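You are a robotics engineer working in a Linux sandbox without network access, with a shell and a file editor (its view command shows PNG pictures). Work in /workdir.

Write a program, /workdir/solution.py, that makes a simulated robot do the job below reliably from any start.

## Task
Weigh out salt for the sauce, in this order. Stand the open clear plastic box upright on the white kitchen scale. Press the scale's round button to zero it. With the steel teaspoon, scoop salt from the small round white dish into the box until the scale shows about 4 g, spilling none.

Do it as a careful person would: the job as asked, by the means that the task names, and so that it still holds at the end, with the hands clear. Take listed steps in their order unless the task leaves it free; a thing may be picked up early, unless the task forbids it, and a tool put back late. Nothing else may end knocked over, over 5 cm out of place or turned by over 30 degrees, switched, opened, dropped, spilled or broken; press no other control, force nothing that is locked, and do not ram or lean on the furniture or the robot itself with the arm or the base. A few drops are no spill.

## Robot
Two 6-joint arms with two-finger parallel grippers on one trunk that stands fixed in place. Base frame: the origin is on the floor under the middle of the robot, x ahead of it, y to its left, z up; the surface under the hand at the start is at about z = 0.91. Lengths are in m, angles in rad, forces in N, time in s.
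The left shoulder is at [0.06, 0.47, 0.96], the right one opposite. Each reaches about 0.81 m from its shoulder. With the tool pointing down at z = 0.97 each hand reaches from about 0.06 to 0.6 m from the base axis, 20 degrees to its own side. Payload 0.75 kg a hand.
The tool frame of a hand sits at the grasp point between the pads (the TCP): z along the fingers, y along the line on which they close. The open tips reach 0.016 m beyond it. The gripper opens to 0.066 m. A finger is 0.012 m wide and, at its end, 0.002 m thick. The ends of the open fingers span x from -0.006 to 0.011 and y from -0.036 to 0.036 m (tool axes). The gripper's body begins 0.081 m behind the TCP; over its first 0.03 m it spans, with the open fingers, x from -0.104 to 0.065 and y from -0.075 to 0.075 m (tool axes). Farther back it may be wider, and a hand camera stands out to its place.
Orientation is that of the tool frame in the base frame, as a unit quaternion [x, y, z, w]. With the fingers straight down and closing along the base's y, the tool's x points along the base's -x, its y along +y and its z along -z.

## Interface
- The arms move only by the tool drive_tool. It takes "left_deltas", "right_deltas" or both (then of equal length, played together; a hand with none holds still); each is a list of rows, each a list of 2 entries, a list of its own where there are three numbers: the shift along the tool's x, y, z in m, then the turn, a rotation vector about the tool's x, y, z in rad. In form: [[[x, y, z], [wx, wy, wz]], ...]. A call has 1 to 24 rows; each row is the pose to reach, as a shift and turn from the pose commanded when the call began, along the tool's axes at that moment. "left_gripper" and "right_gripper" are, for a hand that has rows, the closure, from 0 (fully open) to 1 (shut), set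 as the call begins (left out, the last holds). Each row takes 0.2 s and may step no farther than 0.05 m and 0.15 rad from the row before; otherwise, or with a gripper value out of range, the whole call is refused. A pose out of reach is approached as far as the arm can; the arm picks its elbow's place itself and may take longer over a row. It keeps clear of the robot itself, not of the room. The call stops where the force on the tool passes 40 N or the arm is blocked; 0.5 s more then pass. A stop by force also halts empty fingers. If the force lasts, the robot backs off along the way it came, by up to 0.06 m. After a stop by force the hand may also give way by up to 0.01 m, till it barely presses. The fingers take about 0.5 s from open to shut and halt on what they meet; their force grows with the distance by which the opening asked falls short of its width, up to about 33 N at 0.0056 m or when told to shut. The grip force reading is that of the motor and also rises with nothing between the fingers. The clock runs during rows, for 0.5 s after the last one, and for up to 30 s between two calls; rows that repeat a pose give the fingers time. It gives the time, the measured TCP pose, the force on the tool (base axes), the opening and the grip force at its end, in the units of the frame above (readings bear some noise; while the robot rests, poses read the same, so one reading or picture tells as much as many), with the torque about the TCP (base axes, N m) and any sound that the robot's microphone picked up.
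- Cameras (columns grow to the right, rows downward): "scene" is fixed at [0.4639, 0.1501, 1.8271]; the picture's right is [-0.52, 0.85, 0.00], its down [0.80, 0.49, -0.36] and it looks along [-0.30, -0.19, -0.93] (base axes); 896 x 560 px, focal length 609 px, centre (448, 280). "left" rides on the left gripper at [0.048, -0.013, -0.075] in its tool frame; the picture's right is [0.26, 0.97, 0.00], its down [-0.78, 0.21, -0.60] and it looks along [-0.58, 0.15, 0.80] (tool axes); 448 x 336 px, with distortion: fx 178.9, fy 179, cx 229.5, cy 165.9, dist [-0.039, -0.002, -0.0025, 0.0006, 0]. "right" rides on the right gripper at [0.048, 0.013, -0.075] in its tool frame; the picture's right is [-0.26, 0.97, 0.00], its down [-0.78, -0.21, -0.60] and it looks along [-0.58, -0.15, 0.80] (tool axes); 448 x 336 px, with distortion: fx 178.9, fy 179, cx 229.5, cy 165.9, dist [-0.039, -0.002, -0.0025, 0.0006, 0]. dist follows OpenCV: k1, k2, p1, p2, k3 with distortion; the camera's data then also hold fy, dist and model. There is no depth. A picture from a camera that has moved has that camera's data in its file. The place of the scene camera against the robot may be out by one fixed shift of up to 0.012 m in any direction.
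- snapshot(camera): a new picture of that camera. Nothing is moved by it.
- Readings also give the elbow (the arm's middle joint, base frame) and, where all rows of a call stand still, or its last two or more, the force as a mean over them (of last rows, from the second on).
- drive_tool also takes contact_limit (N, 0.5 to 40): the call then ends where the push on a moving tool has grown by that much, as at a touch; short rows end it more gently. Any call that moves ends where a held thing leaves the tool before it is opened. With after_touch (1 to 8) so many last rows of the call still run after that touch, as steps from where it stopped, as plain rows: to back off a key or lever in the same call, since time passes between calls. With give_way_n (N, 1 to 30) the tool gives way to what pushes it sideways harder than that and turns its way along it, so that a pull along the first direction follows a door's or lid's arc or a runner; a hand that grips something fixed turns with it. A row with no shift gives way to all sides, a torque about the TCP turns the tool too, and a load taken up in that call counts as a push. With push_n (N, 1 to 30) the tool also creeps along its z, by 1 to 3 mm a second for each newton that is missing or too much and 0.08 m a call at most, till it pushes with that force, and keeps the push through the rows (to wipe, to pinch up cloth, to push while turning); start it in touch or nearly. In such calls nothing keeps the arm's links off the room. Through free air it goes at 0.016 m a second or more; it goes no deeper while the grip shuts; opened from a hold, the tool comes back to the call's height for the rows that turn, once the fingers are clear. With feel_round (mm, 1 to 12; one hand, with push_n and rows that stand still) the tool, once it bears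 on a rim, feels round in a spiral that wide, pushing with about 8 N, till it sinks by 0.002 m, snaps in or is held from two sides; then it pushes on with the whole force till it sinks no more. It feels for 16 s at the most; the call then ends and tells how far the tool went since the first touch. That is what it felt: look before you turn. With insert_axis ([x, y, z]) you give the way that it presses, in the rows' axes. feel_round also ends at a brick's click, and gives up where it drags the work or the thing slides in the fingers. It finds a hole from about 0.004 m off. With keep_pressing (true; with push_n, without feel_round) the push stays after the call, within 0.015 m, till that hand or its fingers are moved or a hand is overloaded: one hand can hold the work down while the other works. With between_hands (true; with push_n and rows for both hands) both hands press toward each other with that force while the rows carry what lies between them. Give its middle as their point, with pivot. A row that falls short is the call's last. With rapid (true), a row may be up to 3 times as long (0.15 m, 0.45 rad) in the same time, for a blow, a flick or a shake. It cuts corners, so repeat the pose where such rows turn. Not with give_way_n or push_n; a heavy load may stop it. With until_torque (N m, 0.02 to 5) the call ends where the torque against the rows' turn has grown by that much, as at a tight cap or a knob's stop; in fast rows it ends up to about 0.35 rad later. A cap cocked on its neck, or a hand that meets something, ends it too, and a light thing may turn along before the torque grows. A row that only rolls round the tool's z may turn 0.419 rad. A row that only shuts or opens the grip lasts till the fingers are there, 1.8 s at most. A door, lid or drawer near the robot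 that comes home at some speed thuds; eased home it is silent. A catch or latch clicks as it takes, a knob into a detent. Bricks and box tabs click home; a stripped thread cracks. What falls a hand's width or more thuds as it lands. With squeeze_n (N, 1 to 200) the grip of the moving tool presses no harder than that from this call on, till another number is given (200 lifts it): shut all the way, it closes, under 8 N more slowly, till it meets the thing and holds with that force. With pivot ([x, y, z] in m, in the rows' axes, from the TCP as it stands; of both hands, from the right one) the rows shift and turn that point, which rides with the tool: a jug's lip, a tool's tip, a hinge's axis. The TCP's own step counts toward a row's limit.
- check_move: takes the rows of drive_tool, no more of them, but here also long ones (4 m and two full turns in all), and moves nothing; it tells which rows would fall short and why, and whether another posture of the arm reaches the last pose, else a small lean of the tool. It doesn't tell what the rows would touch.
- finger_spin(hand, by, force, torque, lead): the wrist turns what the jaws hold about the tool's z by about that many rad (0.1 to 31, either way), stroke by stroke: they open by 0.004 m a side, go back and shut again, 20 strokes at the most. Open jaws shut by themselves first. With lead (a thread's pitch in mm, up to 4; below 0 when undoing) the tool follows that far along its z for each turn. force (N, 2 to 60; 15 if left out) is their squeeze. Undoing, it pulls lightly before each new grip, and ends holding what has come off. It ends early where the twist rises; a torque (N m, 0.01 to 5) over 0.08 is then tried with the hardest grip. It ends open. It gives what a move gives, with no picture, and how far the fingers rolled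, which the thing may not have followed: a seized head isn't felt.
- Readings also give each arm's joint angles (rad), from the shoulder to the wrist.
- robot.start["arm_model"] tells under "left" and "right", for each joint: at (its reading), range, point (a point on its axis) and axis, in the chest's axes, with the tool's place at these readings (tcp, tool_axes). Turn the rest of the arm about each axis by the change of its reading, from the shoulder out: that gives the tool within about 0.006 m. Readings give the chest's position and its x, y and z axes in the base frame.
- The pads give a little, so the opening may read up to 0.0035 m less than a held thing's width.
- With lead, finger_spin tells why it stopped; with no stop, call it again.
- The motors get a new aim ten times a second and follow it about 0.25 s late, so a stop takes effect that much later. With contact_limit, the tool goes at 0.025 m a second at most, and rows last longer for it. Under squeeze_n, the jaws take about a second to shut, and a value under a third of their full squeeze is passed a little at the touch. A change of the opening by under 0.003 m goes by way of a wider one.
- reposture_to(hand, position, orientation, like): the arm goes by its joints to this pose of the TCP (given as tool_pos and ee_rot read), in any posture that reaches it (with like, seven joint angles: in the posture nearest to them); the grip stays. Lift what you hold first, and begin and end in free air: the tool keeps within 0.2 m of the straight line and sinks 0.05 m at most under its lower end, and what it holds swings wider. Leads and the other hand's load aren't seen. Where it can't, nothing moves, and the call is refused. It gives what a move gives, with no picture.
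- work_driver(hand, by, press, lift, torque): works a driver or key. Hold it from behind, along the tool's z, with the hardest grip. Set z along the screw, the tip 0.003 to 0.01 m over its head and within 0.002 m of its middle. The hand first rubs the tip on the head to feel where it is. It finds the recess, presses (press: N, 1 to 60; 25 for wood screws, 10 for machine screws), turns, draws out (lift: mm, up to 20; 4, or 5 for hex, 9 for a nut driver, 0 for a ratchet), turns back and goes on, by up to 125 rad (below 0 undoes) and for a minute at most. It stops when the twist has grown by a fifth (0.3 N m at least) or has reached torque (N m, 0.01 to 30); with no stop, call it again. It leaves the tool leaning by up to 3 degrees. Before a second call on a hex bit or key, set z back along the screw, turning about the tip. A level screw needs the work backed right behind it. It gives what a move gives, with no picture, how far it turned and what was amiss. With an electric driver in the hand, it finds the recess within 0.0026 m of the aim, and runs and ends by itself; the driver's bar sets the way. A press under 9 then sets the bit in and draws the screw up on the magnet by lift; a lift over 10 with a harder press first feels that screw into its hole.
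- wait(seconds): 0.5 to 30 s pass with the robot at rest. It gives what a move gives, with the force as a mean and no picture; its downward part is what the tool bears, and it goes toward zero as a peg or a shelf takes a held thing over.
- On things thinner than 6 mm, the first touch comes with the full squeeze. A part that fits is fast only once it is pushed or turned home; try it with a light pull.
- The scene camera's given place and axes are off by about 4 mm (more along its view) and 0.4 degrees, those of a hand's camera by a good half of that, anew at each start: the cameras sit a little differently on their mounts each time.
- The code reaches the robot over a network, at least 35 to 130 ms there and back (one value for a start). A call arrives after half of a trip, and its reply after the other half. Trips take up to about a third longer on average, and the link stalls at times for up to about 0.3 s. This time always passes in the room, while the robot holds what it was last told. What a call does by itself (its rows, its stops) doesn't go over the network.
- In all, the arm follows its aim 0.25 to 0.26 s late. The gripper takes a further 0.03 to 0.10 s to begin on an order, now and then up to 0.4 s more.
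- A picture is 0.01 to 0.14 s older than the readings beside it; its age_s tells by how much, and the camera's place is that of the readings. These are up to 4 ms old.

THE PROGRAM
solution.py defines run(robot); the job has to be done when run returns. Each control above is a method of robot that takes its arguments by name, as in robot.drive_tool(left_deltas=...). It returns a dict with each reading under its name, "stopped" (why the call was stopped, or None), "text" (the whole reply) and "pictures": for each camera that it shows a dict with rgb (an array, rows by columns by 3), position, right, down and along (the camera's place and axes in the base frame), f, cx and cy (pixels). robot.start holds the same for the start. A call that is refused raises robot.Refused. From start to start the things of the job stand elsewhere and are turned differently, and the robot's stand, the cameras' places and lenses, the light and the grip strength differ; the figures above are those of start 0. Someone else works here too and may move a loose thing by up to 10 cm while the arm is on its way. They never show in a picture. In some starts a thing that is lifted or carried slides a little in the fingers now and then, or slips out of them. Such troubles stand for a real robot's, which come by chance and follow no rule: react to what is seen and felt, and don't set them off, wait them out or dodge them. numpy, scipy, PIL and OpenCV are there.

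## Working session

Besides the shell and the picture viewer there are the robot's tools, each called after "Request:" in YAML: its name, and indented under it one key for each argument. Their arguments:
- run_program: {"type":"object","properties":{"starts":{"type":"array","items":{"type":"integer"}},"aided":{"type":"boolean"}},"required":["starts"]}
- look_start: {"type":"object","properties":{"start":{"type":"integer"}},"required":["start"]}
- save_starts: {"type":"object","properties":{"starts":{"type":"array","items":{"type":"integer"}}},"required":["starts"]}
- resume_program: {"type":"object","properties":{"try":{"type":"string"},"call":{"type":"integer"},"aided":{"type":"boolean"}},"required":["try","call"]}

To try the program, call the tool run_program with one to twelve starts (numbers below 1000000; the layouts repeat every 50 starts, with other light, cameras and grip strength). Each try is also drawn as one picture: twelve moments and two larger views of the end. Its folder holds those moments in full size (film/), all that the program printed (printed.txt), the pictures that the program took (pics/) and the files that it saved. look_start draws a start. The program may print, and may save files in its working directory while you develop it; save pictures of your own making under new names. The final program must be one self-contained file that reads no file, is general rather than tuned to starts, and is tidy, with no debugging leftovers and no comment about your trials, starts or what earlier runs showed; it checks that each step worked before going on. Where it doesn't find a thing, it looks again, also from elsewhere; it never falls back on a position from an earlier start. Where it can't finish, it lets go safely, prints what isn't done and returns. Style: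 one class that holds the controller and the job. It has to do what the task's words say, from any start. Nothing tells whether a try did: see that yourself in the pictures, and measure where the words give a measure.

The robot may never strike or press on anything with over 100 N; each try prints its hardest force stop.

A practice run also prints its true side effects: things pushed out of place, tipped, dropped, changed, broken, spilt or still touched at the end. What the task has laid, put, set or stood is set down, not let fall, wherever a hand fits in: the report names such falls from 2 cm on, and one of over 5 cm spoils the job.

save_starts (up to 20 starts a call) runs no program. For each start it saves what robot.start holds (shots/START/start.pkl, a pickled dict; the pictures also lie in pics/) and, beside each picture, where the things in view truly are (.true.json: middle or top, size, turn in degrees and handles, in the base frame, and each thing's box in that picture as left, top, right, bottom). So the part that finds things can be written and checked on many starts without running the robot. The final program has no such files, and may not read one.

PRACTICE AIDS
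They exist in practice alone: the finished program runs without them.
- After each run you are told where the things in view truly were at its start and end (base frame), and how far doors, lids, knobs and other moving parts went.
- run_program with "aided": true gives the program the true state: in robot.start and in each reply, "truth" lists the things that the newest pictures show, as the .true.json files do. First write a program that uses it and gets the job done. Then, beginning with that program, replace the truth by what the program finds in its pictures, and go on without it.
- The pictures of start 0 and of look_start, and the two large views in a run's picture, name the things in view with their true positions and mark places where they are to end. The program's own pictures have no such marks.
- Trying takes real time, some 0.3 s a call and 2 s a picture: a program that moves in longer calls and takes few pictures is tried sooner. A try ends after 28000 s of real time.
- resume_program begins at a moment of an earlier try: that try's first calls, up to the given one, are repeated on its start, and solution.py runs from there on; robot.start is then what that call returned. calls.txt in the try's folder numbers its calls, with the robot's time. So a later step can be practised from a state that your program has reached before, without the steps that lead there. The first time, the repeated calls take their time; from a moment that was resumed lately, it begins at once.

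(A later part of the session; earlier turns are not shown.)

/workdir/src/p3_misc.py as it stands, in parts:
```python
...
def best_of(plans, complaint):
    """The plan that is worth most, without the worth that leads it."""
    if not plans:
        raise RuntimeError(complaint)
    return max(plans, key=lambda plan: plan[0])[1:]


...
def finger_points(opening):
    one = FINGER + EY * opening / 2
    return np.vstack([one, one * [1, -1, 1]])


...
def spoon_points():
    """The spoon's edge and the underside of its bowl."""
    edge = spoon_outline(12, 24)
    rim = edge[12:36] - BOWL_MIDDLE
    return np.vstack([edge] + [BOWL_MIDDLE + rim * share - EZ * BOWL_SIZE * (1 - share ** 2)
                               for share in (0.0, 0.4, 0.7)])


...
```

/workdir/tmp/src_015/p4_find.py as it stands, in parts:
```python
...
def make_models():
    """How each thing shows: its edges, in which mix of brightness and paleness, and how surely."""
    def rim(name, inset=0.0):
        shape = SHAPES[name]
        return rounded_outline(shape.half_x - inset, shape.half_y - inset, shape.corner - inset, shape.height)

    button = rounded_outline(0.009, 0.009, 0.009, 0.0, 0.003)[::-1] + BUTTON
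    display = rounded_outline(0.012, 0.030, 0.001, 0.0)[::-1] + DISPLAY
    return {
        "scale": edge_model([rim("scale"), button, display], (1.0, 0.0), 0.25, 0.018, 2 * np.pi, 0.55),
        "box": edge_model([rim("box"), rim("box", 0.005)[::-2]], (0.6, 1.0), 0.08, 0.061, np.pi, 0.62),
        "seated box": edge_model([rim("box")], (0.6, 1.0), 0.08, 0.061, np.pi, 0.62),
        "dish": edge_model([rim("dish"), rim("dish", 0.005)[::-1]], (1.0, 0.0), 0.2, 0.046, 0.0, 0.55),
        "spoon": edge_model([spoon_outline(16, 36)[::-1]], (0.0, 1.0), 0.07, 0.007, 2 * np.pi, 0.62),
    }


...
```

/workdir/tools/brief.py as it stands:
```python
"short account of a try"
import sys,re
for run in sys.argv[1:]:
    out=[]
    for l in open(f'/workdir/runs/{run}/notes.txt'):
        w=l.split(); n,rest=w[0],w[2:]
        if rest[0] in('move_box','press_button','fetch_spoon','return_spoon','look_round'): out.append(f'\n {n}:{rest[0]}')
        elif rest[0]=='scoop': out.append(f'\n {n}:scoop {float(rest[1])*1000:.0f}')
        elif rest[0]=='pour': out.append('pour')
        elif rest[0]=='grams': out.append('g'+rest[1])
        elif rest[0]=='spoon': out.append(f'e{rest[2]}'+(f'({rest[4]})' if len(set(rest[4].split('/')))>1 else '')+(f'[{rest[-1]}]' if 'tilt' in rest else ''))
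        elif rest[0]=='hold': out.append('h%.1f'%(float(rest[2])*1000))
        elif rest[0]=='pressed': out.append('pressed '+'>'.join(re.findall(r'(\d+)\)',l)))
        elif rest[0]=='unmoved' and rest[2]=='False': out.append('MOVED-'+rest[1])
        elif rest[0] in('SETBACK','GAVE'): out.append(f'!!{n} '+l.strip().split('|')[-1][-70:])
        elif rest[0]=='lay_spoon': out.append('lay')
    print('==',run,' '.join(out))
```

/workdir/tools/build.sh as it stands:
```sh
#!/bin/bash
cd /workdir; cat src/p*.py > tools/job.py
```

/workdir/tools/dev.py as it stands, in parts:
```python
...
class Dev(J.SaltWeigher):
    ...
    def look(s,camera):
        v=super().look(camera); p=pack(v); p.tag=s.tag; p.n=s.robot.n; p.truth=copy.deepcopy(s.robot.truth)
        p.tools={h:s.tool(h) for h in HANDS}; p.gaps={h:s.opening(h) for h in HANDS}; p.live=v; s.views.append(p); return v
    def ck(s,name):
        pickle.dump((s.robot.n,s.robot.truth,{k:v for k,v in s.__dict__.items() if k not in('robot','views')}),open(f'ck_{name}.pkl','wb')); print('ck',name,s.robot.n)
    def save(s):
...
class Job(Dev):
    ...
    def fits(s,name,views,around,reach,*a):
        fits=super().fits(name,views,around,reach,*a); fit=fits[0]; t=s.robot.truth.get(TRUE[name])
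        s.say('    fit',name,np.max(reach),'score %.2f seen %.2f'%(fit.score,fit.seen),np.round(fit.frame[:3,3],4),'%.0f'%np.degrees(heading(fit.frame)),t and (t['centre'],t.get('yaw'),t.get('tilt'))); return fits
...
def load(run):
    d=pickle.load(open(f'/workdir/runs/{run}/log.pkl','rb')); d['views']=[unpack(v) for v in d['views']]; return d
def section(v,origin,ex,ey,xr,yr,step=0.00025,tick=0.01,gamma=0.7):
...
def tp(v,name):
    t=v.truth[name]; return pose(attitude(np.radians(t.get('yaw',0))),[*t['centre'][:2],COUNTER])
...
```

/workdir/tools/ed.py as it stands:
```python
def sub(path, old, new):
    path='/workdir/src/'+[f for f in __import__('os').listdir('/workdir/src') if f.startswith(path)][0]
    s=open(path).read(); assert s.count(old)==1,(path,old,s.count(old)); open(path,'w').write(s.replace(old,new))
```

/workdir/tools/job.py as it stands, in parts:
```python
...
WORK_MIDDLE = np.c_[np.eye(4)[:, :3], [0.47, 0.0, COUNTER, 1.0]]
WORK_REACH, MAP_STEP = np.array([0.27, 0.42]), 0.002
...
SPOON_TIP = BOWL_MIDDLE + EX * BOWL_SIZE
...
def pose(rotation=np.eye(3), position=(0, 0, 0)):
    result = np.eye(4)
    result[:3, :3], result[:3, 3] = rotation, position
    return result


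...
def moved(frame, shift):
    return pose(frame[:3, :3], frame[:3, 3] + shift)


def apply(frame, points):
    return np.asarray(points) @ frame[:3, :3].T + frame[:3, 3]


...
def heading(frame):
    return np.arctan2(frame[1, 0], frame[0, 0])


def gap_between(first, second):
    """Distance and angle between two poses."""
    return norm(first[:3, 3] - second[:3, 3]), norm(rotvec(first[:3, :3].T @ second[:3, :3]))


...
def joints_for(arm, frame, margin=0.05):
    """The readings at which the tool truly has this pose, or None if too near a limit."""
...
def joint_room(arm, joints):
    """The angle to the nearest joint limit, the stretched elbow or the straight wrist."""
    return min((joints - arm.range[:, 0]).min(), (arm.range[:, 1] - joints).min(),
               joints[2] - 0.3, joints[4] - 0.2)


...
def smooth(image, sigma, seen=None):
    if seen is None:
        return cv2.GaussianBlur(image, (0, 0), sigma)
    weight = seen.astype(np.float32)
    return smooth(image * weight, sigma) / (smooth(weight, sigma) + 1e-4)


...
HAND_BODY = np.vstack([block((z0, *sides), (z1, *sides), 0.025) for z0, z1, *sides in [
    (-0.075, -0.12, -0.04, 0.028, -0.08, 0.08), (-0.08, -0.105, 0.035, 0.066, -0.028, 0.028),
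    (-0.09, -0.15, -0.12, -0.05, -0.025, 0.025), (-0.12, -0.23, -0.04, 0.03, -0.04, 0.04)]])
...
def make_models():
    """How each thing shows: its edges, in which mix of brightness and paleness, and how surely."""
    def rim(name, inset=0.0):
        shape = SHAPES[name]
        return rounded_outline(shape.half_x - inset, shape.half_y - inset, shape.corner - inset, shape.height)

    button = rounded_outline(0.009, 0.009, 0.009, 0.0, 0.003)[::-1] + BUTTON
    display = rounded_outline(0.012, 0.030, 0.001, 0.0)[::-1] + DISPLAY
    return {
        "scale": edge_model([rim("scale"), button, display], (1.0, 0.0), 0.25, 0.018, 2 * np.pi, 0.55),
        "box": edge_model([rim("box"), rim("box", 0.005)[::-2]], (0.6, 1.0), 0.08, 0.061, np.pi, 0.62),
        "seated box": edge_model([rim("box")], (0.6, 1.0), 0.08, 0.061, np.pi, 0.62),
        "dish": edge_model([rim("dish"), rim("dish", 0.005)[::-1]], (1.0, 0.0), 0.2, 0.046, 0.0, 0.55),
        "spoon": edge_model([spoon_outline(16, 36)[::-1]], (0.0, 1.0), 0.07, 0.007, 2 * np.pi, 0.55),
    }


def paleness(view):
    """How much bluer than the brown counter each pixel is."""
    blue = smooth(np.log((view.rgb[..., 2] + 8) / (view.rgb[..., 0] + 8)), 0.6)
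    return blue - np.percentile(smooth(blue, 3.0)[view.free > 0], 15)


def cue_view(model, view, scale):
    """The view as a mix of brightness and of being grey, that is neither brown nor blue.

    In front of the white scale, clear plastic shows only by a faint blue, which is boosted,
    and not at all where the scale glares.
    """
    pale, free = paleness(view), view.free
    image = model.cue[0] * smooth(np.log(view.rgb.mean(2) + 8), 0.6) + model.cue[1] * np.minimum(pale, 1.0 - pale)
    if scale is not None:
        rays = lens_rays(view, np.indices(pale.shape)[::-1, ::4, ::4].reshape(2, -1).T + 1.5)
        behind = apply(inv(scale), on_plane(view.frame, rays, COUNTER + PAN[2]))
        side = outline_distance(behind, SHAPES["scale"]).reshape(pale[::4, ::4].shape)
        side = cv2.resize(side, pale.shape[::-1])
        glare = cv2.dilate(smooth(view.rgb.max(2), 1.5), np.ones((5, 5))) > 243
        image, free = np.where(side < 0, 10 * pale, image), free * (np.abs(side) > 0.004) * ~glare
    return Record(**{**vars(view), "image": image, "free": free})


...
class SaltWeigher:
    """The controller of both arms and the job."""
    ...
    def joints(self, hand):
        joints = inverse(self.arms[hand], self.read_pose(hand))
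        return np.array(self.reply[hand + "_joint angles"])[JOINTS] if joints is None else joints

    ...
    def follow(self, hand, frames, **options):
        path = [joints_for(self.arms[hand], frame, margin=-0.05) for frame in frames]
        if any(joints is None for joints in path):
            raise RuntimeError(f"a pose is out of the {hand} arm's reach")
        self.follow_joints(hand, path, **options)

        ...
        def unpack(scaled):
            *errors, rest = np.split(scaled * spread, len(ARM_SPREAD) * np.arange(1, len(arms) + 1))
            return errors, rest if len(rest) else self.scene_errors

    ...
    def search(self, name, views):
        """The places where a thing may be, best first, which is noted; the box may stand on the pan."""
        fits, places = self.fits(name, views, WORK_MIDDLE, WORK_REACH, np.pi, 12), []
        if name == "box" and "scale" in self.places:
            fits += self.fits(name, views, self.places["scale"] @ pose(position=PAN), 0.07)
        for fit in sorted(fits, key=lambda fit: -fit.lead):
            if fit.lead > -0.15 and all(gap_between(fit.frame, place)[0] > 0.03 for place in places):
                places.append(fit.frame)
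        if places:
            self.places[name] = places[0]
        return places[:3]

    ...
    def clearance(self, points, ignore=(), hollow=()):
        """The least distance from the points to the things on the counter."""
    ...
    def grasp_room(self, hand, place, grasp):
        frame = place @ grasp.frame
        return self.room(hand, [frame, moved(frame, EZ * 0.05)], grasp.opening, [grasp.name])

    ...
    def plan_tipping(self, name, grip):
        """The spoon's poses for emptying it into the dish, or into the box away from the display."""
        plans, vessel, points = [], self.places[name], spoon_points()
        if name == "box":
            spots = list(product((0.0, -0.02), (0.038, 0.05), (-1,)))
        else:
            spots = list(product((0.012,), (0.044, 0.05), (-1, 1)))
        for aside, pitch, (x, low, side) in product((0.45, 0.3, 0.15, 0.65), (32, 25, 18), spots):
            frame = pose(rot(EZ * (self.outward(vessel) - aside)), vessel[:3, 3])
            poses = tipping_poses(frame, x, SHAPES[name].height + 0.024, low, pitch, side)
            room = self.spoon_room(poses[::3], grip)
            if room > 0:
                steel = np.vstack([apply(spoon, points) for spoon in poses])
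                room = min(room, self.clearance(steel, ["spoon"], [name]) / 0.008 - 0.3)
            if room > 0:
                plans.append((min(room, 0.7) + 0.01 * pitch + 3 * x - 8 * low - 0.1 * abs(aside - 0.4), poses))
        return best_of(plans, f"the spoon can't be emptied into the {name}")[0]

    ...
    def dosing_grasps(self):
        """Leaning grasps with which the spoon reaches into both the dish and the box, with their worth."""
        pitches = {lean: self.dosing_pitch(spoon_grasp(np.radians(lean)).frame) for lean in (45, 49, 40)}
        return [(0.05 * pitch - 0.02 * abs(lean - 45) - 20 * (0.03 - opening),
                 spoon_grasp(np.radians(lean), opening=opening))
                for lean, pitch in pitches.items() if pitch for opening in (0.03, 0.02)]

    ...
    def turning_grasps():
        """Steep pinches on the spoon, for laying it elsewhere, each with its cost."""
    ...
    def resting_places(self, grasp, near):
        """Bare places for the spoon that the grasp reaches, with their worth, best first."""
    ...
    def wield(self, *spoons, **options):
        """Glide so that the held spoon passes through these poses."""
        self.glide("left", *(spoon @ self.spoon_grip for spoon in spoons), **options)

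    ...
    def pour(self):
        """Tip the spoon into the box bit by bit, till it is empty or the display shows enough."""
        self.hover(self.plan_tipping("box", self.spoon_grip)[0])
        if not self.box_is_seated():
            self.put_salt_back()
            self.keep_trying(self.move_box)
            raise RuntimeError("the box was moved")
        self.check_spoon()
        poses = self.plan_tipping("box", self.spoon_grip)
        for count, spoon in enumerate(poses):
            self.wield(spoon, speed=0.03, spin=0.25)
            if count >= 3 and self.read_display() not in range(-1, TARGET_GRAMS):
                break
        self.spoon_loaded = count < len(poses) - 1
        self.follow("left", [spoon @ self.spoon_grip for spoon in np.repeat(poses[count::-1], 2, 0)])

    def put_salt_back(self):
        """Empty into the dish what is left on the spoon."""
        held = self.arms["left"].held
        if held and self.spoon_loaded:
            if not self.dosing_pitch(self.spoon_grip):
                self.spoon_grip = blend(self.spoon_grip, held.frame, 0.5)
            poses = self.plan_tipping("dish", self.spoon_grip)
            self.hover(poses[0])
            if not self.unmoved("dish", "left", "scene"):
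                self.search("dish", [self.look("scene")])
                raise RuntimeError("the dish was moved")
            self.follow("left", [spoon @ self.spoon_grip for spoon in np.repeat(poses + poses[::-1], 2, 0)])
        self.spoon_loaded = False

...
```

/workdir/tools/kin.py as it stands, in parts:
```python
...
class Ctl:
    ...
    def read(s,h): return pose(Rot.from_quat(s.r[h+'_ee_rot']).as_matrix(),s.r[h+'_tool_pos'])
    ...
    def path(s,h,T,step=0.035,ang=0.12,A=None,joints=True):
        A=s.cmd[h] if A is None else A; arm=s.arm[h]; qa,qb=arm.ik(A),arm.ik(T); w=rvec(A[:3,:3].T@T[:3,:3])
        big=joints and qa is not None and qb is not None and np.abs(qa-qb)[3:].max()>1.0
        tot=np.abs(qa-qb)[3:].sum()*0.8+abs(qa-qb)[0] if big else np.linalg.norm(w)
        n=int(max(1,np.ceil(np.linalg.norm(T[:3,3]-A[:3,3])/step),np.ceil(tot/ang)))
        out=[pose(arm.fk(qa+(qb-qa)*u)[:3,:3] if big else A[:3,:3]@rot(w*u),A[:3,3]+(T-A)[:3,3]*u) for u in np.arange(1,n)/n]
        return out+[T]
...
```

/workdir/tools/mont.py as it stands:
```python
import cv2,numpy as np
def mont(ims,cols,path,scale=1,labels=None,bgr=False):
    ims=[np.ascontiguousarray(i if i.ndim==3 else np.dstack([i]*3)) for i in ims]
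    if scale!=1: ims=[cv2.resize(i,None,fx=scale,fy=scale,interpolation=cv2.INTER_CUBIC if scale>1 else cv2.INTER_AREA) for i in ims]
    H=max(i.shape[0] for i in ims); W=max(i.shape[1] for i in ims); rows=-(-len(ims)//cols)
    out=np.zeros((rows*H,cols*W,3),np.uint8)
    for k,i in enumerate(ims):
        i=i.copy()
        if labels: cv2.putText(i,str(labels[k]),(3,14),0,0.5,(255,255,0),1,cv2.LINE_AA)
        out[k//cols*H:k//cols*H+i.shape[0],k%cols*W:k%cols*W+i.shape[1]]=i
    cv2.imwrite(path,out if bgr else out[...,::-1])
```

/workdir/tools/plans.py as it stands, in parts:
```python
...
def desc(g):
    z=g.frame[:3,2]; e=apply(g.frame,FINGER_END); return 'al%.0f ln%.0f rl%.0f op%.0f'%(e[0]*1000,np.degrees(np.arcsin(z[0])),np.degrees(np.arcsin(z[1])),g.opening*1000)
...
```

```bash
cd /workdir; python3 tools/brief.py $(ls runs | grep ^016) | cut -c1-300; tail -5 runs/016_start25/printed.txt; tail -3 runs/016_start25/calls.txt | cut -c1-200; ls runs/016_start25
```

```text
== 016_start10 
 33:move_box h2.9 h2.7 h2.7 g80 
 70:press_button g0 g0 g0 
 93:fetch_spoon pressed 0>5 h6.5 h6.5 g0 g0 
 122:scoop 15 !!123 e held thing left the tool; the commanded pose is now the measured one g0 g0 
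 134:fetch_spoon pressed 18>5 h6.4 h0.0 !!163  RuntimeError: the spoon isn't between the fingers 
 165:fetch_spoon pressed 13>0 h6.7 h6.7 lay h6.7 
 195:fetch_spoon MOVED-spoon !!205  RuntimeError: the spoon was moved 
 206:fetch_spoon pressed 0>0 h6.5 h6.5 g0 g0 
 233:scoop 15 e4.2[19/18] e4.8[30/29] e2.4[4/3] e1.2[4/2] pour g0 e2.1[4/1] g0 g0 g0 g0 g0 g2 g2 g2 g2 g2 g2 g2 
 281:scoop 13 e5.4(6.6/6.5)[22/18] e6.6(6.6/6.5)[32/29] e5.1(6.6/6.5)[3/3] e5.1(6.6/6.5)[4/1] pour g2 e6.9(6.6/6.5)[5/2] g2 g2 g3 g3 g3 g3 g3 g4 g4 g4 
 330:return_spoon lay h6.2 g4 g4
== 016_start16 
 33:move_box h2.7 h2.6 h2.7 g80 
 74:press_button g0 g0 g0 
 99:fetch_spoon MOVED-spoon !!108  RuntimeError: the spoon was moved 
 109:fetch_spoon !!121  RuntimeError: no grasp moves the spoon to where it is needed 
 121:fetch_spoon !!126  RuntimeError: no grasp moves the spoon to where it is needed 
 126:fetch_spoon !!131  RuntimeError: no grasp moves the spoon to where it is needed 
 131:fetch_spoon !!136  RuntimeError: no grasp moves the spoon to where it is needed 
 136:fetch_spoon !!141  RuntimeError: no grasp moves the spoon to where it is needed 
 141:fetch_spoon !!146  RuntimeError: no grasp moves the spoon to where it is needed 
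 146:fetch_spoon !!151  RuntimeError: no grasp moves the spoon to where it is needed !!151  LookupError: no grasp moves the spoon to where it is needed !!151  LookupError: no grasp moves the spoon to where it is needed
== 016_start19 
 33:move_box h3.0 h2.5 h2.5 g80 
 71:press_button g0 g0 g0 
 92:fetch_spoon MOVED-spoon !!105  RuntimeError: the spoon was moved 
 106:fetch_spoon pressed 0>0 h6.4 h6.4 lay h6.4 
 127:fetch_spoon pressed 0>0 h6.7 h6.7 g0 g0 
 155:scoop 15 e-0.6[15/13] e-0.6[29/28] e-5.4[4/5] e-6.3[1/1] pour g0 e-6.0[2/0] g0 g0 g0 g3 g3 g3 g3 g3 g3 g3 g3 g3 
 203:scoop 11 e-5.4[15/15] e-3.9[28/29] e-5.4[3/2] e-6.0[2/1] pour g3 e-5.4[2/0] g3 g3 g4 g4 g4 
 238:return_spoon lay h6.7 g4 g4
== 016_start25 
 33:move_box h2.7 h2.7 h2.7 g80 
 72:press_button g0 g0 g0 
 92:fetch_spoon pressed 0>0 h6.7 h6.7 g0 g0 
 118:scoop 15 e0.0[16/15] e0.6[29/29] e-3.0[3/3] e-3.9[0/0] pour g0 e-3.3[1/1] g0 g0 g299 g2 g2 
 154:scoop 13 e-8.4[10/11] e-8.7(6.4/6.7)[30/32] e-9.3(6.4/6.7)[3/1] e-9.3(6.4/6.7)[2/0] pour g2 e-9.6(6.4/6.7)[2/0] g2 g3 g3 g3 g3 g3 g3 g3 g3 g3 g3 g3 
 198:scoop 11 e-17.4(6.0/6.7)[13/12] e-15.0(6.0/6.7)[28/30] e-16.8(6.0/6.7)[3/2] e-17.7(6.0/6.7)[2/1] pour !!211  RuntimeError: the spoon can't be emptied into the box g3 g3 
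 221:scoop 11 e-19.5(5.7/6.7)[15/13] e-19.2(5.7/6.7)[29/28] !!228  RuntimeError: the spoon doesn't reach into the dish g3 g3
== 016_start26 
 33:move_box h2.8 h2.4 h2.4 g80 
 73:press_button MOVED-box 
 74:move_box g80 g0 g0 g0 
 110:fetch_spoon MOVED-spoon !!120  RuntimeError: the spoon was moved 
 121:fetch_spoon pressed 0>0 h6.7 h6.7 lay h6.7 
 157:fetch_spoon pressed 5>5 h6.6 h6.6 g0 g0 
 181:scoop 15 e-0.3[16/14] e0.0[29/28] e-0.9[4/2] e-1.5[4/2] pour g0 e-1.8[5/0] g0 g0 g0 g0 g0 g2 g2 g2 g2 g2 !!223 s are from after the stop); the commanded pose is now the measured one g2 g2 
 227:scoop 13 e-0.3[17/15] e-0.3[29/27] e-1.5[4/2] e-1.5[4/1] pour g2 e-0.3[4/2] g2 g2 g2 g2 g2 g2 g3 g3 g3 g3 MOVED-box 
 274:move_box g3 g3 
 288:scoop 11 e-0.3[17/14] e0.9[29/28] e-0.3[4/2] e-0.9[4/1] pour g3 e-0.3[4/1] g3 g3 g3 g3 g3 g3 g3 g4 g4 g4 
 339:return_spoon lay h6.6 pressed 3>5 h6.5 h6.5 lay h6.5 
 378:return_spoon g4 g4
== 016_start28 
 33:move_box h2.9 h2.6 h2.6 g80 
 74:press_button g0 g0 g0 
 98:fetch_spoon pressed 0>0 h6.5 !!120 e held thing left the tool; the commanded pose is now the measured one 
 122:fetch_spoon pressed 13>0 h6.7 h6.7 lay h6.7 
 151:fetch_spoon pressed 5>0 h6.7 h6.7 g0 g0 
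 182:scoop 15 e0.0(6.6/6.7)[14/13] e0.6(6.6/6.7)[29/29] e-1.5(6.6/6.7)[2/2] e-2.1(6.6/6.7)[1/1] pour g0 e-0.6(6.6/6.7)[3/2] g0 g0 g0 g0 g0 g2 g2 g2 g2 g2 g2 g2 
 226:scoop 13 e-4.2(6.3/6.7)[19/16] e-3.6(6.3/6.7)[31/28] e-5.7(6.3/6.7)[2/3] e-6.3(6.3/6.7)[3/2] pour g2 e-3.9(6.2/6.7)[8/4] g3 g3 g3 g3 g3 g3 g4 g4 g4 
 272:return_spoon lay h6.2 pressed 0>0 h6.6 h0.0 !!303  RuntimeError: the spoon isn't between the fingers 
 305:return_spoon pressed 5>0 h6.6 h6.2 lay h6.2 
 331:return_spoon g4 g4
== 016_start3 
 33:move_box h2.9 h2.8 h2.8 g80 
 71:press_button g0 g0 g0 
 93:fetch_spoon MOVED-spoon !!105  RuntimeError: the spoon was moved 
 106:fetch_spoon pressed 0>13 h4.6 h4.6 lay h4.6 
 145:fetch_spoon pressed 13>5 h6.8 h6.8 MOVED-box 
 170:move_box g0 g0 
 184:scoop 15 e0.3(6.5/6.8)[21/19] e0.9(6.5/6.8)[30/29] e-6.6(6.5/6.8)[4/7] e-4.5(6.5/6.8)[3/2] pour g0 e-5.4(6.5/6.8)[2/1] g0 g0 g0 g0 g0 g4 g4 g4 
 225:return_spoon lay h6.4 pressed 0>0 h4.2 h4.2 lay h4.2 
 265:return_spoon g4 g4
== 016_start8 
 33:move_box h2.4 h2.4 h2.4 g80 
 76:press_button g0 g0 g0 
 101:fetch_spoon pressed 0>0 h6.7 h6.7 lay h6.3 
 134:fetch_spoon pressed 5>0 h6.3 h6.3 g0 g0 
 163:scoop 15 e3.6[18/16] e3.6[29/27] e1.2[2/3] e2.1[6/1] pour g0 e2.1[6/0] g0 g0 g0 g0 g0 g2 g2 g2 g2 g2 g2 g2 
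 210:scoop 13 e14.4(6.0/6.3)[28/29] !!212  RuntimeError: the spoon has shifted in the fingers g2 g2 
 222:fetch_spoon lay h5.6 pressed 0>0 h6.7 h6.7 g2 g2 
 256:scoop 13 e1.5[14/15] e2.1[27/28] e0.3[2/3] e0.0(6.6/6.7)[0/1] pour g2 e0.6(6.6/6.7)[1/1] g2 g2 g2 g2 g2 g2 g2 g2 g2 g2 g2 g2 
 303:scoop 14 e2.4(6.3/6.7)[19/21] e3.9(6.3/6.7)[26/29] e1.5(6.3/6.7)[4/4] e1.8(6.3/6.7)[2/0] pour g2 e3.0(6.3/6.7)[2/1] g3 g3 g3 g3 g3 g3 g4 g4 g4 
 352:return_spoon lay h5.9 pressed 0>5 h6.6 h6.6 lay h6.6 
 387:return_spoon g4 g4
Trying again: the spoon can't be emptied into the box
Trying again: the spoon doesn't reach into the dish
233 439.4 s drive_tool
234 442.8 s drive_tool
235 442.9 s snapshot
calls.txt
ck_114_add_salt.pkl
ck_145_add_salt.pkl
ck_195_add_salt.pkl
ck_212_add_salt.pkl
ck_229_add_salt.pkl
ck_33_move_box.pkl
ck_72_press_button.pkl
ck_83_add_salt.pkl
ck_92_fetch_spoon.pkl
film
film.png
notes.txt
pics
printed.txt
solution.py
```

```bash
cd /workdir && dmesg 2>/dev/null | tail -5; grep -E "^ ?(19[0-9]|2[0-2][0-9]) " runs/016_start26/notes.txt | cut -c1-220 | tail -22; python3 - <<'EOF'
import sys; sys.path.insert(0,'tools')
from dev import *
d=pickle.load(open('runs/016_start26/log.pkl','rb'))
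for n,name,k,r in d['log']:
    if 196<=n<=225 and 't' in r: print(n,name,r['t'],r['left_tool_pos'],r['left_ft_force'],r['right_ft_force'],r['right_tool_pos'],r['left_joint angles'])
EOF
```

```text
 212   402s   grams 0
 214   404s     fit scale 0.012 score 0.81 seen 0.80 [0.444  0.0195 0.91  ] -1 ([0.45, 0.02, 0.919], -90.0, 0)
 214   404s   grams 2
 216   406s     fit scale 0.012 score 0.81 seen 0.80 [0.444  0.0194 0.91  ] -1 ([0.45, 0.02, 0.919], -90.0, 0)
 216   406s   grams 2
 218   408s     fit scale 0.012 score 0.81 seen 0.80 [0.4439 0.0194 0.91  ] -1 ([0.45, 0.02, 0.919], -90.0, 0)
 218   408s   grams 2
 220   410s     fit scale 0.012 score 0.81 seen 0.80 [0.444  0.0194 0.91  ] -1 ([0.45, 0.02, 0.919], -90.0, 0)
 220   410s   grams 2
 222   412s     fit scale 0.012 score 0.81 seen 0.80 [0.4439 0.0195 0.91  ] -0 ([0.45, 0.02, 0.919], -90.0, 0)
 222   412s   grams 2
 223   417s SETBACK ile "/workdir/tools/job.py", line 711, in send |     raise RuntimeError(f"the {hand} arm was stopped: {self.reply['stopped']}") | RuntimeError: the left arm was stopped: stopped in row 19 (left hand):
 224   419s add_salt view 88
 224   419s put_salt_back view 88
 225   419s     fit box 0.002 score 0.79 seen 0.62 [0.4634 0.0238 0.928 ] 90 ([0.468, 0.022, 0.958], -90.0, 0)
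 225   419s     fit box 0.1 score 0.79 seen 0.62 [0.4634 0.0238 0.928 ] 90 ([0.468, 0.022, 0.958], -90.0, 0)
 225   419s   unmoved box True view 89
 226   419s     fit scale 0.012 score 0.81 seen 0.80 [0.444  0.0195 0.91  ] -1 ([0.45, 0.02, 0.919], -90.0, 0)
 226   419s   grams 2
 227   419s     fit scale 0.012 score 0.81 seen 0.80 [0.444  0.0195 0.91  ] -1 ([0.45, 0.02, 0.919], -90.0, 0)
 227   419s   grams 2
 227   419s scoop 0.013 view 91
196 drive_tool 384.4 [0.4382, 0.119, 1.0227] [4.9, -2.3, -0.2] [0.9, 0.5, 0.3] [0.3464, -0.066, 1.0015] [0.578, 0.178, 0.0, 1.658, 0.672, 0.785, -1.052]
200 drive_tool 387.2 [0.4362, 0.1191, 1.0226] [-2.5, 2.8, -2.2] [0.6, 1.2, -0.6] [0.3464, -0.066, 1.0015] [0.578, 0.176, 0.0, 1.658, 0.672, 0.798, -1.052]
201 drive_tool 389.2 [0.4382, 0.114, 1.0281] [0.9, -0.9, 1.4] [1.5, -0.2, 0.2] [0.3464, -0.066, 1.0015] [0.634, 0.26, 0.0, 1.431, 0.375, 1.031, -0.771]
202 drive_tool 391.5 [0.4426, 0.1077, 1.0288] [3.2, -3.1, 2.0] [0.3, 0.2, -0.7] [0.3465, -0.066, 1.0016] [0.613, 0.454, 0.0, 1.096, 0.4, 1.407, -0.555]
203 drive_tool 393.9 [0.4464, 0.0986, 1.0309] [-23.6, 16.2, -12.1] [-1.3, 1.3, -1.7] [0.3465, -0.0661, 1.0016] [0.597, 0.698, 0.0, 0.681, 0.478, 1.765, -0.269]
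205 drive_tool 396.1 [0.4473, 0.0978, 1.0293] [5.9, -3.6, 4.6] [0.3, 1.0, -0.2] [0.3465, -0.0661, 1.0017] [0.574, 0.733, 0.0, 0.646, 0.553, 1.798, -0.211]
207 drive_tool 398.0 [0.4485, 0.0999, 1.0266] [-4.0, 2.5, -1.0] [0.4, 1.1, -0.2] [0.3465, -0.0661, 1.0017] [0.55, 0.747, 0.0, 0.651, 0.62, 1.805, -0.162]
209 drive_tool 400.0 [0.4477, 0.101, 1.0267] [-17.3, 10.4, -6.5] [0.5, -0.7, 0.4] [0.3465, -0.0661, 1.0017] [0.534, 0.752, 0.0, 0.665, 0.67, 1.808, -0.124]
211 drive_tool 402.1 [0.4491, 0.1011, 1.0305] [4.2, -1.9, 3.8] [0.5, 0.2, 0.7] [0.3465, -0.0661, 1.0018] [0.518, 0.756, 0.0, 0.668, 0.721, 1.81, -0.086]
213 drive_tool 404.1 [0.4495, 0.1006, 1.0284] [-24.3, 13.3, -9.6] [0.0, 0.1, -0.2] [0.3465, -0.0661, 1.0018] [0.506, 0.766, 0.0, 0.677, 0.768, 1.81, -0.045]
215 drive_tool 406.0 [0.45, 0.1013, 1.0256] [-10.1, 4.5, -3.7] [0.8, 0.5, -0.2] [0.3465, -0.0661, 1.0018] [0.49, 0.768, 0.0, 0.707, 0.813, 1.799, -0.016]
217 drive_tool 407.9 [0.4498, 0.1019, 1.0197] [-15.6, 7.8, -7.8] [-0.1, -0.4, 0.2] [0.3465, -0.0661, 1.0018] [0.475, 0.77, 0.0, 0.754, 0.869, 1.784, 0.014]
219 drive_tool 410.1 [0.4515, 0.1032, 1.0173] [16.4, -8.1, 0.5] [0.5, -0.1, 0.1] [0.3465, -0.0662, 1.0019] [0.454, 0.771, 0.0, 0.803, 0.941, 1.768, 0.054]
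221 drive_tool 412.4 [0.4505, 0.104, 1.0183] [14.9, -6.8, -1.5] [0.3, -0.2, 0.7] [0.3465, -0.0662, 1.0019] [0.428, 0.752, 0.0, 0.906, 1.054, 1.731, 0.115]
223 drive_tool 417.3 [0.4489, 0.0994, 1.0284] [14.9, -8.8, 8.3] [0.5, 0.1, -0.8] [0.3465, -0.0662, 1.0019] [0.56, 0.738, 0.0, 0.649, 0.583, 1.798, -0.192]
224 drive_tool 418.9 [0.4489, 0.0972, 1.0562] [19.5, -11.1, 6.8] [0.7, 0.7, 0.3] [0.3464, -0.0661, 1.002] [0.562, 0.843, 0.0, 0.36, 0.623, 1.957, -0.072]
```

```bash
cd /workdir && grep -E "^ ?(1[2-5][0-9]) " runs/016_start25/notes.txt | cut -c1-220 | tail -32; ls runs/016_start25/pics | sed -n '45,75p' | tr '\n' ' '; cat tools/show.py
```

```text
 124   259s     fit dish 0.1 score 0.83 seen 0.62 [0.4907 0.0772 0.91  ] 2 ([0.49, 0.081, 0.933], -11.0, 0)
 124   259s   unmoved dish True view 50
 125   259s   spoon end 0.6 gap 6.7/6.7 true c [-4.  2. -0.] tilt 29/29
 129   268s   spoon end -3.0 gap 6.7/6.7 true c [-4.  1.  1.] tilt 3/3
 131   273s   spoon end -3.9 gap 6.7/6.7 true c [-4.  2.  1.] tilt 0/0
 131   273s pour view 53
 133   278s     fit box 0.002 score 0.78 seen 0.94 [ 0.4637 -0.0845  0.928 ] -91 ([0.466, -0.08, 0.958], 90.0, 0)
 133   278s     fit box 0.1 score 0.78 seen 0.94 [ 0.4637 -0.0845  0.928 ] -91 ([0.466, -0.08, 0.958], 90.0, 0)
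 133   278s   unmoved box True view 54
 134   278s     fit scale 0.012 score 0.81 seen 0.80 [ 0.4463 -0.0847  0.91  ] -1 ([0.45, -0.08, 0.919], -90.0, 0)
 134   278s   grams 0
 135   278s   spoon end -3.3 gap 6.7/6.7 true c [-3.  2.  1.] tilt 1/1
 140   287s     fit scale 0.012 score 0.79 seen 0.80 [ 0.4464 -0.0847  0.91  ] -1 ([0.45, -0.08, 0.919], -90.0, 0)
 140   287s   grams 0
 142   290s     fit scale 0.012 score 0.80 seen 0.80 [ 0.4464 -0.0848  0.91  ] -1 ([0.45, -0.08, 0.919], -90.0, 0)
 142   290s   grams 0
 144   291s     fit scale 0.012 score 0.81 seen 0.80 [ 0.4464 -0.0847  0.91  ] -1 ([0.45, -0.08, 0.919], -90.0, 0)
 144   291s   grams 299
 145   296s add_salt view 59
 145   296s put_salt_back view 59
 148   302s     fit dish 0.002 score 0.73 seen 1.00 [0.4886 0.0771 0.91  ] 2 ([0.49, 0.081, 0.933], -11.0, 0)
 148   302s     fit dish 0.1 score 0.73 seen 1.00 [0.4886 0.0771 0.91  ] 2 ([0.49, 0.081, 0.933], -11.0, 0)
 148   302s   unmoved dish True view 61
 152   318s     fit box 0.002 score 0.89 seen 0.94 [ 0.464  -0.0839  0.928 ] -90 ([0.466, -0.079, 0.958], 91.0, 0)
 152   318s     fit box 0.1 score 0.89 seen 0.94 [ 0.464  -0.0839  0.928 ] -90 ([0.466, -0.079, 0.958], 91.0, 0)
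 152   318s   unmoved box True view 62
 153   318s     fit scale 0.012 score 0.80 seen 0.80 [ 0.4463 -0.0849  0.91  ] -1 ([0.45, -0.08, 0.919], -90.0, 0)
 153   318s   grams 2
 154   318s     fit scale 0.012 score 0.80 seen 0.80 [ 0.4464 -0.0849  0.91  ] -1 ([0.45, -0.08, 0.919], -90.0, 0)
 154   318s   grams 2
 154   318s scoop 0.013 view 64
 156   323s   spoon end -8.4 gap 6.7/6.7 true c [-4.  3.  2.] tilt 10/11
065_right.json 065_right.png 066_scene.json 066_scene.png 073_right.json 073_right.png 074_scene.json 074_scene.png 084_right.json 084_right.png 087_right.json 087_right.png 088_scene.json 088_scene.png 090_right.json 090_right.png 091_scene.json 091_scene.png 094_right.json 094_right.png 095_scene.json 095_scene.png 102_right.json 102_right.png 103_scene.json 103_scene.png 104_right.json 104_right.png 105_right.json 105_right.png 109_left.json import sys; sys.path.insert(0,'/workdir/tools')
from dev import *
from mont import *
d=load(sys.argv[1]); V=d['views']
sel=eval(sys.argv[2]) if len(sys.argv)>2 else range(len(V))
cols=int(sys.argv[3]) if len(sys.argv)>3 else 4
sc=float(sys.argv[4]) if len(sys.argv)>4 else 1
def g(v):
    im=(255*(v.rgb/255)**0.7).astype(np.uint8)
    return cv2.resize(im,(448,280),interpolation=cv2.INTER_AREA) if v.camera=='scene' else im
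sel=[i for i in sel if i<len(V)]
mont([g(V[i]) for i in sel],cols,'/workdir/tmp/a.png',sc,labels=[f'{i} {V[i].camera} {V[i].tag}' for i in sel]); print(len(V))
```

```bash
cd /workdir && ls runs/016_start25/pics | grep -E "^1(3|4)" | grep png | tr '\n' ' '; python3 - <<'EOF'
import sys; sys.path.insert(0,'tools')
from dev import *
n0,_,d=pickle.load(open('runs/016_start25/ck_145_add_salt.pkl','rb'))
j=SaltWeigher.__new__(SaltWeigher); j.__dict__.update(d)
P=j.plan_tipping('box',j.spoon_grip)
for p in P:
    T=p@j.spoon_grip; q=joints_for(j.arms['left'],T,-1)
    print('steel %.1f fingers %.1f body %.1f'%(1000*j.clearance(apply(p,spoon_points()),['spoon'],['box']),1000*j.clearance(apply(T,finger_points(.007)),['spoon']),1000*j.clearance(apply(T,HAND_BODY),['spoon'])),np.round(q,2),np.round(apply(inv(j.places['box']),apply(p,SPOON_TIP)),3))
import glob
ims=[cv2.imread(f) for f in sorted(glob.glob('runs/016_start25/pics/14[1-5]_right.png'))]
cv2.imwrite('tmp/a.png',np.hstack(ims))
EOF
```

```text
134_left.png 136_scene.png 138_right.png 139_right.png 141_left.png 144_left.png 145_right.png 146_scene.png 147_left.png steel 18.8 fingers 16.6 body 82.5 [ 0.84  0.36  1.37  0.26  0.74 -0.35] [ 0.    -0.     0.085]
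steel 10.8 fingers 16.7 body 81.3 [ 0.86  0.46  1.14  0.16  1.03 -0.25] [ 0.    -0.     0.066]
steel 10.3 fingers 15.4 body 77.7 [ 0.79  0.62  0.85  0.35  1.34 -0.17] [ 0.    -0.     0.052]
steel 6.9 fingers 11.5 body 64.2 [0.73 0.87 0.42 0.51 1.66 0.05] [ 0.    -0.     0.038]
steel 6.7 fingers 11.0 body 63.8 [0.71 0.86 0.47 0.6  1.64 0.08] [ 0.    -0.     0.038]
steel 6.5 fingers 10.7 body 57.4 [0.69 0.85 0.52 0.66 1.61 0.1 ] [ 0.    -0.     0.038]
steel 6.4 fingers 10.5 body 61.0 [0.67 0.84 0.57 0.72 1.59 0.12] [ 0.    -0.     0.038]
steel 6.3 fingers 10.3 body 56.1 [0.66 0.82 0.61 0.77 1.57 0.13] [ 0.    -0.     0.038]
steel 6.1 fingers 10.1 body 50.6 [0.64 0.81 0.66 0.83 1.54 0.14] [ 0.    -0.     0.038]
steel 6.0 fingers 9.9 body 45.3 [0.63 0.8  0.71 0.88 1.52 0.14] [ 0.    -0.     0.038]
steel 5.8 fingers 9.8 body 36.4 [0.62 0.79 0.76 0.95 1.49 0.15] [ 0.    -0.     0.038]
steel 5.5 fingers 9.7 body 25.3 [0.6  0.78 0.84 1.04 1.46 0.15] [ 0.    -0.     0.038]
steel 5.1 fingers 8.4 body 7.8 [0.58 0.76 0.95 1.18 1.42 0.15] [ 0.    -0.     0.038]
```

View /workdir/tmp/a.png

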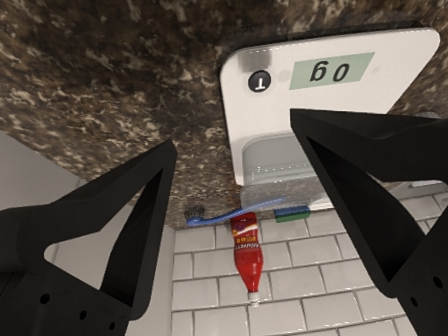

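```bash
cd /workdir && cat > tools/t18.py <<'EOF'
import sys; sys.path.insert(0,'/workdir/tools')
from dev import *
from plans import desc
def ck(path):
    n0,_,d=pickle.load(open(path,'rb')); j=SaltWeigher.__new__(SaltWeigher); j.__dict__.update(d); j.models=make_models(); return j
if __name__=='__main__':
    j=ck('runs/016_start16/ck_126_fetch_spoon.pkl'); P=j.places['spoon']; print(P[:3,3],np.degrees(heading(P)),j.arms['left'].range,j.arms['left'].point[1])
    S=sorted([(j.grasp_room('left',P,g),c,g) for g,c in j.turning_grasps()],key=lambda s:s[1]-s[0]); S=[s for s in S if s[0]>0]; print(len(S))
    G=best_of(j.dosing_grasps(),'')[0]; R=j.resting_places(G,P)
    for w,p in R: print('%.2f'%w,p[:2,3],'%.0f'%np.degrees(heading(p)))
    for k,(r,c,g) in enumerate(S):
        rooms=[j.grasp_room('left',p,g) for w,p in R]
        if k<12 or max(rooms)>0 and k<70: print(k,'%.2f %.2f'%(r,c),desc(g),'facing %.0f'%np.degrees(heading(g.frame)),np.round(joints_for(j.arms['left'],P@g.frame),2),'%.1f'%max(rooms))
EOF
python3 tools/t18.py
```

```text
[ 0.66159006 -0.03179824  0.91      ] 111.71634718905713 [[-3.05433  3.05433]
 [-1.81514  1.22173]
 [ 0.03491  3.10669]
 [-3.05433  3.05433]
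 [-1.8326   2.19911]
 [-3.05433  3.05433]] [0.0599 0.47   0.9601]
0
0.27 [0.58 0.17] -87
0.22 [0.58 0.2 ] -85
0.16 [0.58 0.23] -82
0.10 [0.58 0.26] -79
0.06 [0.55 0.26] -58
0.06 [0.34 0.17] 10
0.02 [0.34 0.17] -13
0.02 [0.58 0.26] -56
0.00 [0.34 0.23] 17
-0.00 [0.34 0.2 ] -10
```

```bash
cd /workdir && awk '$1>=99 && $1<=127' runs/016_start16/notes.txt | cut -c1-170; python3 - <<'EOF'
import sys; sys.path.insert(0,'tools')
from t18 import *
V=pickle.load(open('runs/016_start16/log.pkl','rb'))['views']; j=ck('runs/016_start16/ck_126_fetch_spoon.pkl')
S=[unpack(v) for v in V if 108<v.n<=121]; print([(v.n,v.camera) for v in S])
T=pose(rot(EZ*np.pi),[.359,.262,.917]); F=moved(j.places['spoon'],EZ*.007)
rows=[np.hstack([section(v,X[:3,3],X[:3,0],X[:3,1],(-.09,.09),(-.05,.05),.0007,0) for v in S]) for X in (T,F)]
cv2.imwrite('tmp/a.png',np.vstack(rows)[...,::-1])
EOF
```

```text
  99   217s     fit dish 0.016 score 0.90 seen 1.00 [0.4748 0.2162 0.91  ] -0 ([0.479, 0.213, 0.933], -68.0, 0)
  99   217s fetch_spoon view 37
  99   217s find spoon view 37
 104   226s     fit spoon 0.016 score 0.95 seen 1.00 [0.4381 0.3022 0.91  ] -179 ([0.442, 0.299, 0.917], -180.0, 0)
 104   226s take left view 40
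 108   237s     fit spoon 0.002 score 0.29 seen 0.44 [0.434 0.301 0.91 ] -174 ([0.359, 0.262, 0.917], -179.0, 13)
 108   237s     fit spoon 0.1 score 0.36 seen 1.00 [0.5326 0.2037 0.91  ] 131 ([0.359, 0.262, 0.917], -179.0, 13)
 108   237s   unmoved spoon False view 42
 108   237s SETBACK  1371, in fetch_spoon |     self.take("left", grasp) |     ~~~~~~~~~^^^^^^^^^^^^^^^ |   File "/workdir/tools/dev.py", line 80, in g |     try: return 
 109   240s fetch_spoon view 42
 109   240s find spoon view 42
 114   247s     fit spoon 0.016 score 0.21 seen 1.00 [0.4483 0.288  0.91  ] -168 ([0.359, 0.262, 0.917], -179.0, 13)
 114   247s     fit spoon 0.016 score 0.21 seen 1.00 [0.4484 0.2881 0.91  ] -168 ([0.359, 0.262, 0.917], -179.0, 13)
 116   251s     fit spoon 0.42 score 0.70 seen 1.00 [ 0.6402 -0.015   0.91  ] 97 ([0.359, 0.262, 0.917], -179.0, 13)
 121   259s     fit spoon 0.016 score 0.47 seen 1.00 [6.551e-01 6.000e-04 9.100e-01] 110 ([0.359, 0.262, 0.917], -179.0, 13)
 121   259s     fit spoon 0.016 score 0.73 seen 1.00 [ 0.6572 -0.0118  0.91  ] 111 ([0.359, 0.262, 0.917], -179.0, 13)
 121   259s SETBACK ^^^^^^^^^^^^^^^^^^^^^^^^^^^^^^^^^^^^^^^^ |   File "/workdir/tools/job.py", line 1150, in plan_turn |     return best_of(plans, "no grasp moves the spo
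 121   259s fetch_spoon view 49
 121   259s find spoon view 49
 126   267s     fit spoon 0.016 score 0.62 seen 1.00 [ 0.6616 -0.0318  0.91  ] 112 ([0.359, 0.262, 0.917], -179.0, 13)
 126   267s SETBACK ^^^^^^^^^^^^^^^^^^^^^^^^^^^^^^^^^^^^^^^^ |   File "/workdir/tools/job.py", line 1150, in plan_turn |     return best_of(plans, "no grasp moves the spo
 126   267s fetch_spoon view 52
 126   267s find spoon view 52
[(111, 'left'), (113, 'left'), (114, 'scene'), (116, 'scene'), (118, 'left'), (120, 'left'), (121, 'scene')]
```

View /workdir/tmp/a.png

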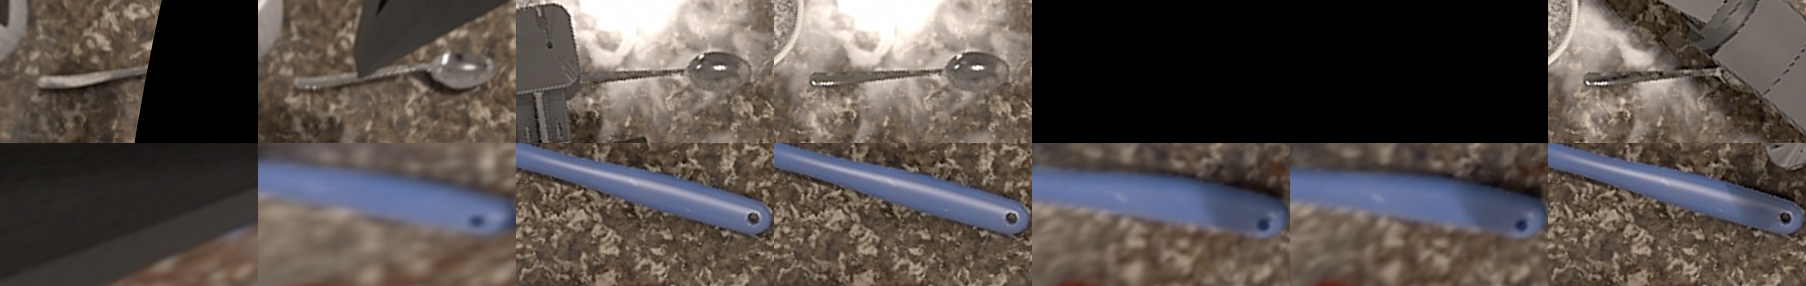

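```bash
cd /workdir && python3 - <<'EOF'
import sys; sys.path.insert(0,'tools')
from ed import sub
sub('p4','0.07, 0.007, 2 * np.pi, 0.55)','0.07, 0.007, 2 * np.pi, 0.62)')
sub('p5','fit.lead > -0.15 and','fit.lead > -0.2 and')
sub('p4','''    pale, free = paleness(view), view.free
''','''    pale = paleness(view)
    free = view.free * (cv2.dilate(smooth(pale, 1.5), np.ones((7, 7))) < 0.85)
''')
sub('p4','''    """The view as a mix of brightness and of being grey, that is neither brown nor blue.
''','''    """The view as a mix of brightness and of being grey, with blue things left out.
''')
sub('p1','joints[2] - 0.3, joints[4] - 0.2)','0.5 * (joints[2] - 0.3), joints[4] - 0.2)')
sub('p6','spots = list(product((0.0, -0.02), (0.038, 0.05), (-1,)))','spots = list(product((0.0, -0.02), (0.04, 0.046, 0.054), (-1,)))')
sub('p6','["spoon"], [name]) / 0.008 - 0.3)','["spoon"], [name]) / 0.012 - 0.25)')
sub('p7','''        self.follow("left", [spoon @ self.spoon_grip for spoon in np.repeat(poses[count::-1], 2, 0)])
''','''        self.wield(*poses[min(count, 3)::-1], speed=0.03, spin=0.3)
''')
sub('p7','''            self.follow("left", [spoon @ self.spoon_grip for spoon in np.repeat(poses + poses[::-1], 2, 0)])
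''','''            self.wield(*poses[1:4], poses[-1], *poses[3::-1], speed=0.03, spin=0.3)
''')
s=open('tools/dev.py').read()
s=s.replace("p.live=v; s.views.append(p); return v","s.views.append(p)\n        if not s.calibrated: p.live=v\n        return v")
open('tools/dev.py','w').write(s)
EOF
tools/build.sh; cat > tools/t19.py <<'EOF'
"spoon: paleness, true and false scores in near and survey views"
import sys,glob,itertools; sys.path.insert(0,'/workdir/tools')
from t18 import *
for run in sys.argv[1:]:
    V=pickle.load(open(f'/workdir/runs/{run}/log.pkl','rb'))['views']; j=ck(f'/workdir/runs/{run}/ck_33_move_box.pkl'); out=run
    def split(vs):
        T=tp(vs[-1],'teaspoon'); F=j.fits('spoon',vs,WORK_MIDDLE,WORK_REACH,np.pi,12)
        t=[f for f in F if gap_between(f.frame,T)[0]<.012 and gap_between(f.frame,T)[1]<.2]; b=[f for f in F if gap_between(f.frame,T)[0]>.07]
        return ' %s|%s'%('%.2f'%(t[0].lead+.62) if t else '--','%.2f'%(b[0].lead+.62) if b else '--')
    S=[unpack(v) for v in V[:13]]
    out+=' survey'+split(S)+' scene'+split(S[:1])+' near'
    G=[v for v in V if v.tag=='find spoon']
    for i in range(len(G)-2):
        if [v.camera for v in G[i:i+3]]==['left','left','scene'] and len(out)<130: out+=split([unpack(v) for v in G[i:i+2]])
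    print(out,flush=True)
EOF
timeout 570 python3 tools/t19.py 016_start16 016_start3 016_start8 016_start10 016_start19 016_start26 016_start28 015_start25 015_start17 015_start30
```

```text
016_start16 survey 0.90|0.49 scene 0.64|0.47 near 0.95|0.58 0.95|0.51 --|0.46 --|0.48 --|0.46 --|0.48 --|0.45 --|0.49 --|0.44
016_start3 survey 0.70|0.42 scene 0.76|0.46 near 0.82|0.43 0.87|0.52 0.80|0.49 0.91|0.52 0.94|0.55 0.72|0.55
016_start8 survey 0.83|0.44 scene 0.90|0.51 near 0.88|0.66 0.81|0.65 0.86|0.52 0.86|0.61 0.89|0.61
016_start10 survey 0.91|0.48 scene 0.92|0.53 near 0.95|0.49 0.91|0.50 0.87|0.50 0.89|0.50 0.96|0.57 0.97|0.53 0.97|0.52
016_start19 survey 0.90|0.51 scene --|0.46 near 0.97|0.51 0.97|0.59 0.99|0.56 0.97|0.56
016_start26 survey 0.96|0.51 scene 0.96|0.53 near 0.95|0.48 0.95|0.54 0.97|0.52 0.99|0.55 0.98|0.53 0.98|0.54
016_start28 survey 0.91|0.62 scene 0.89|0.54 near 0.92|0.50 0.90|0.51 0.97|0.56 0.96|0.56 0.94|0.54 0.87|0.49
015_start25 survey 0.93|0.58 scene 0.92|0.57 near 0.95|0.55 0.93|0.60 0.60|0.50 0.58|0.52 0.62|0.53 0.73|0.49 0.91|0.50
015_start17 survey 0.97|0.50 scene 0.96|0.59 near 0.97|0.53 0.97|0.54
015_start30 survey 0.98|0.53 scene 0.94|0.56 near 0.99|0.55 1.00|0.70 0.94|0.56 0.99|0.54
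```

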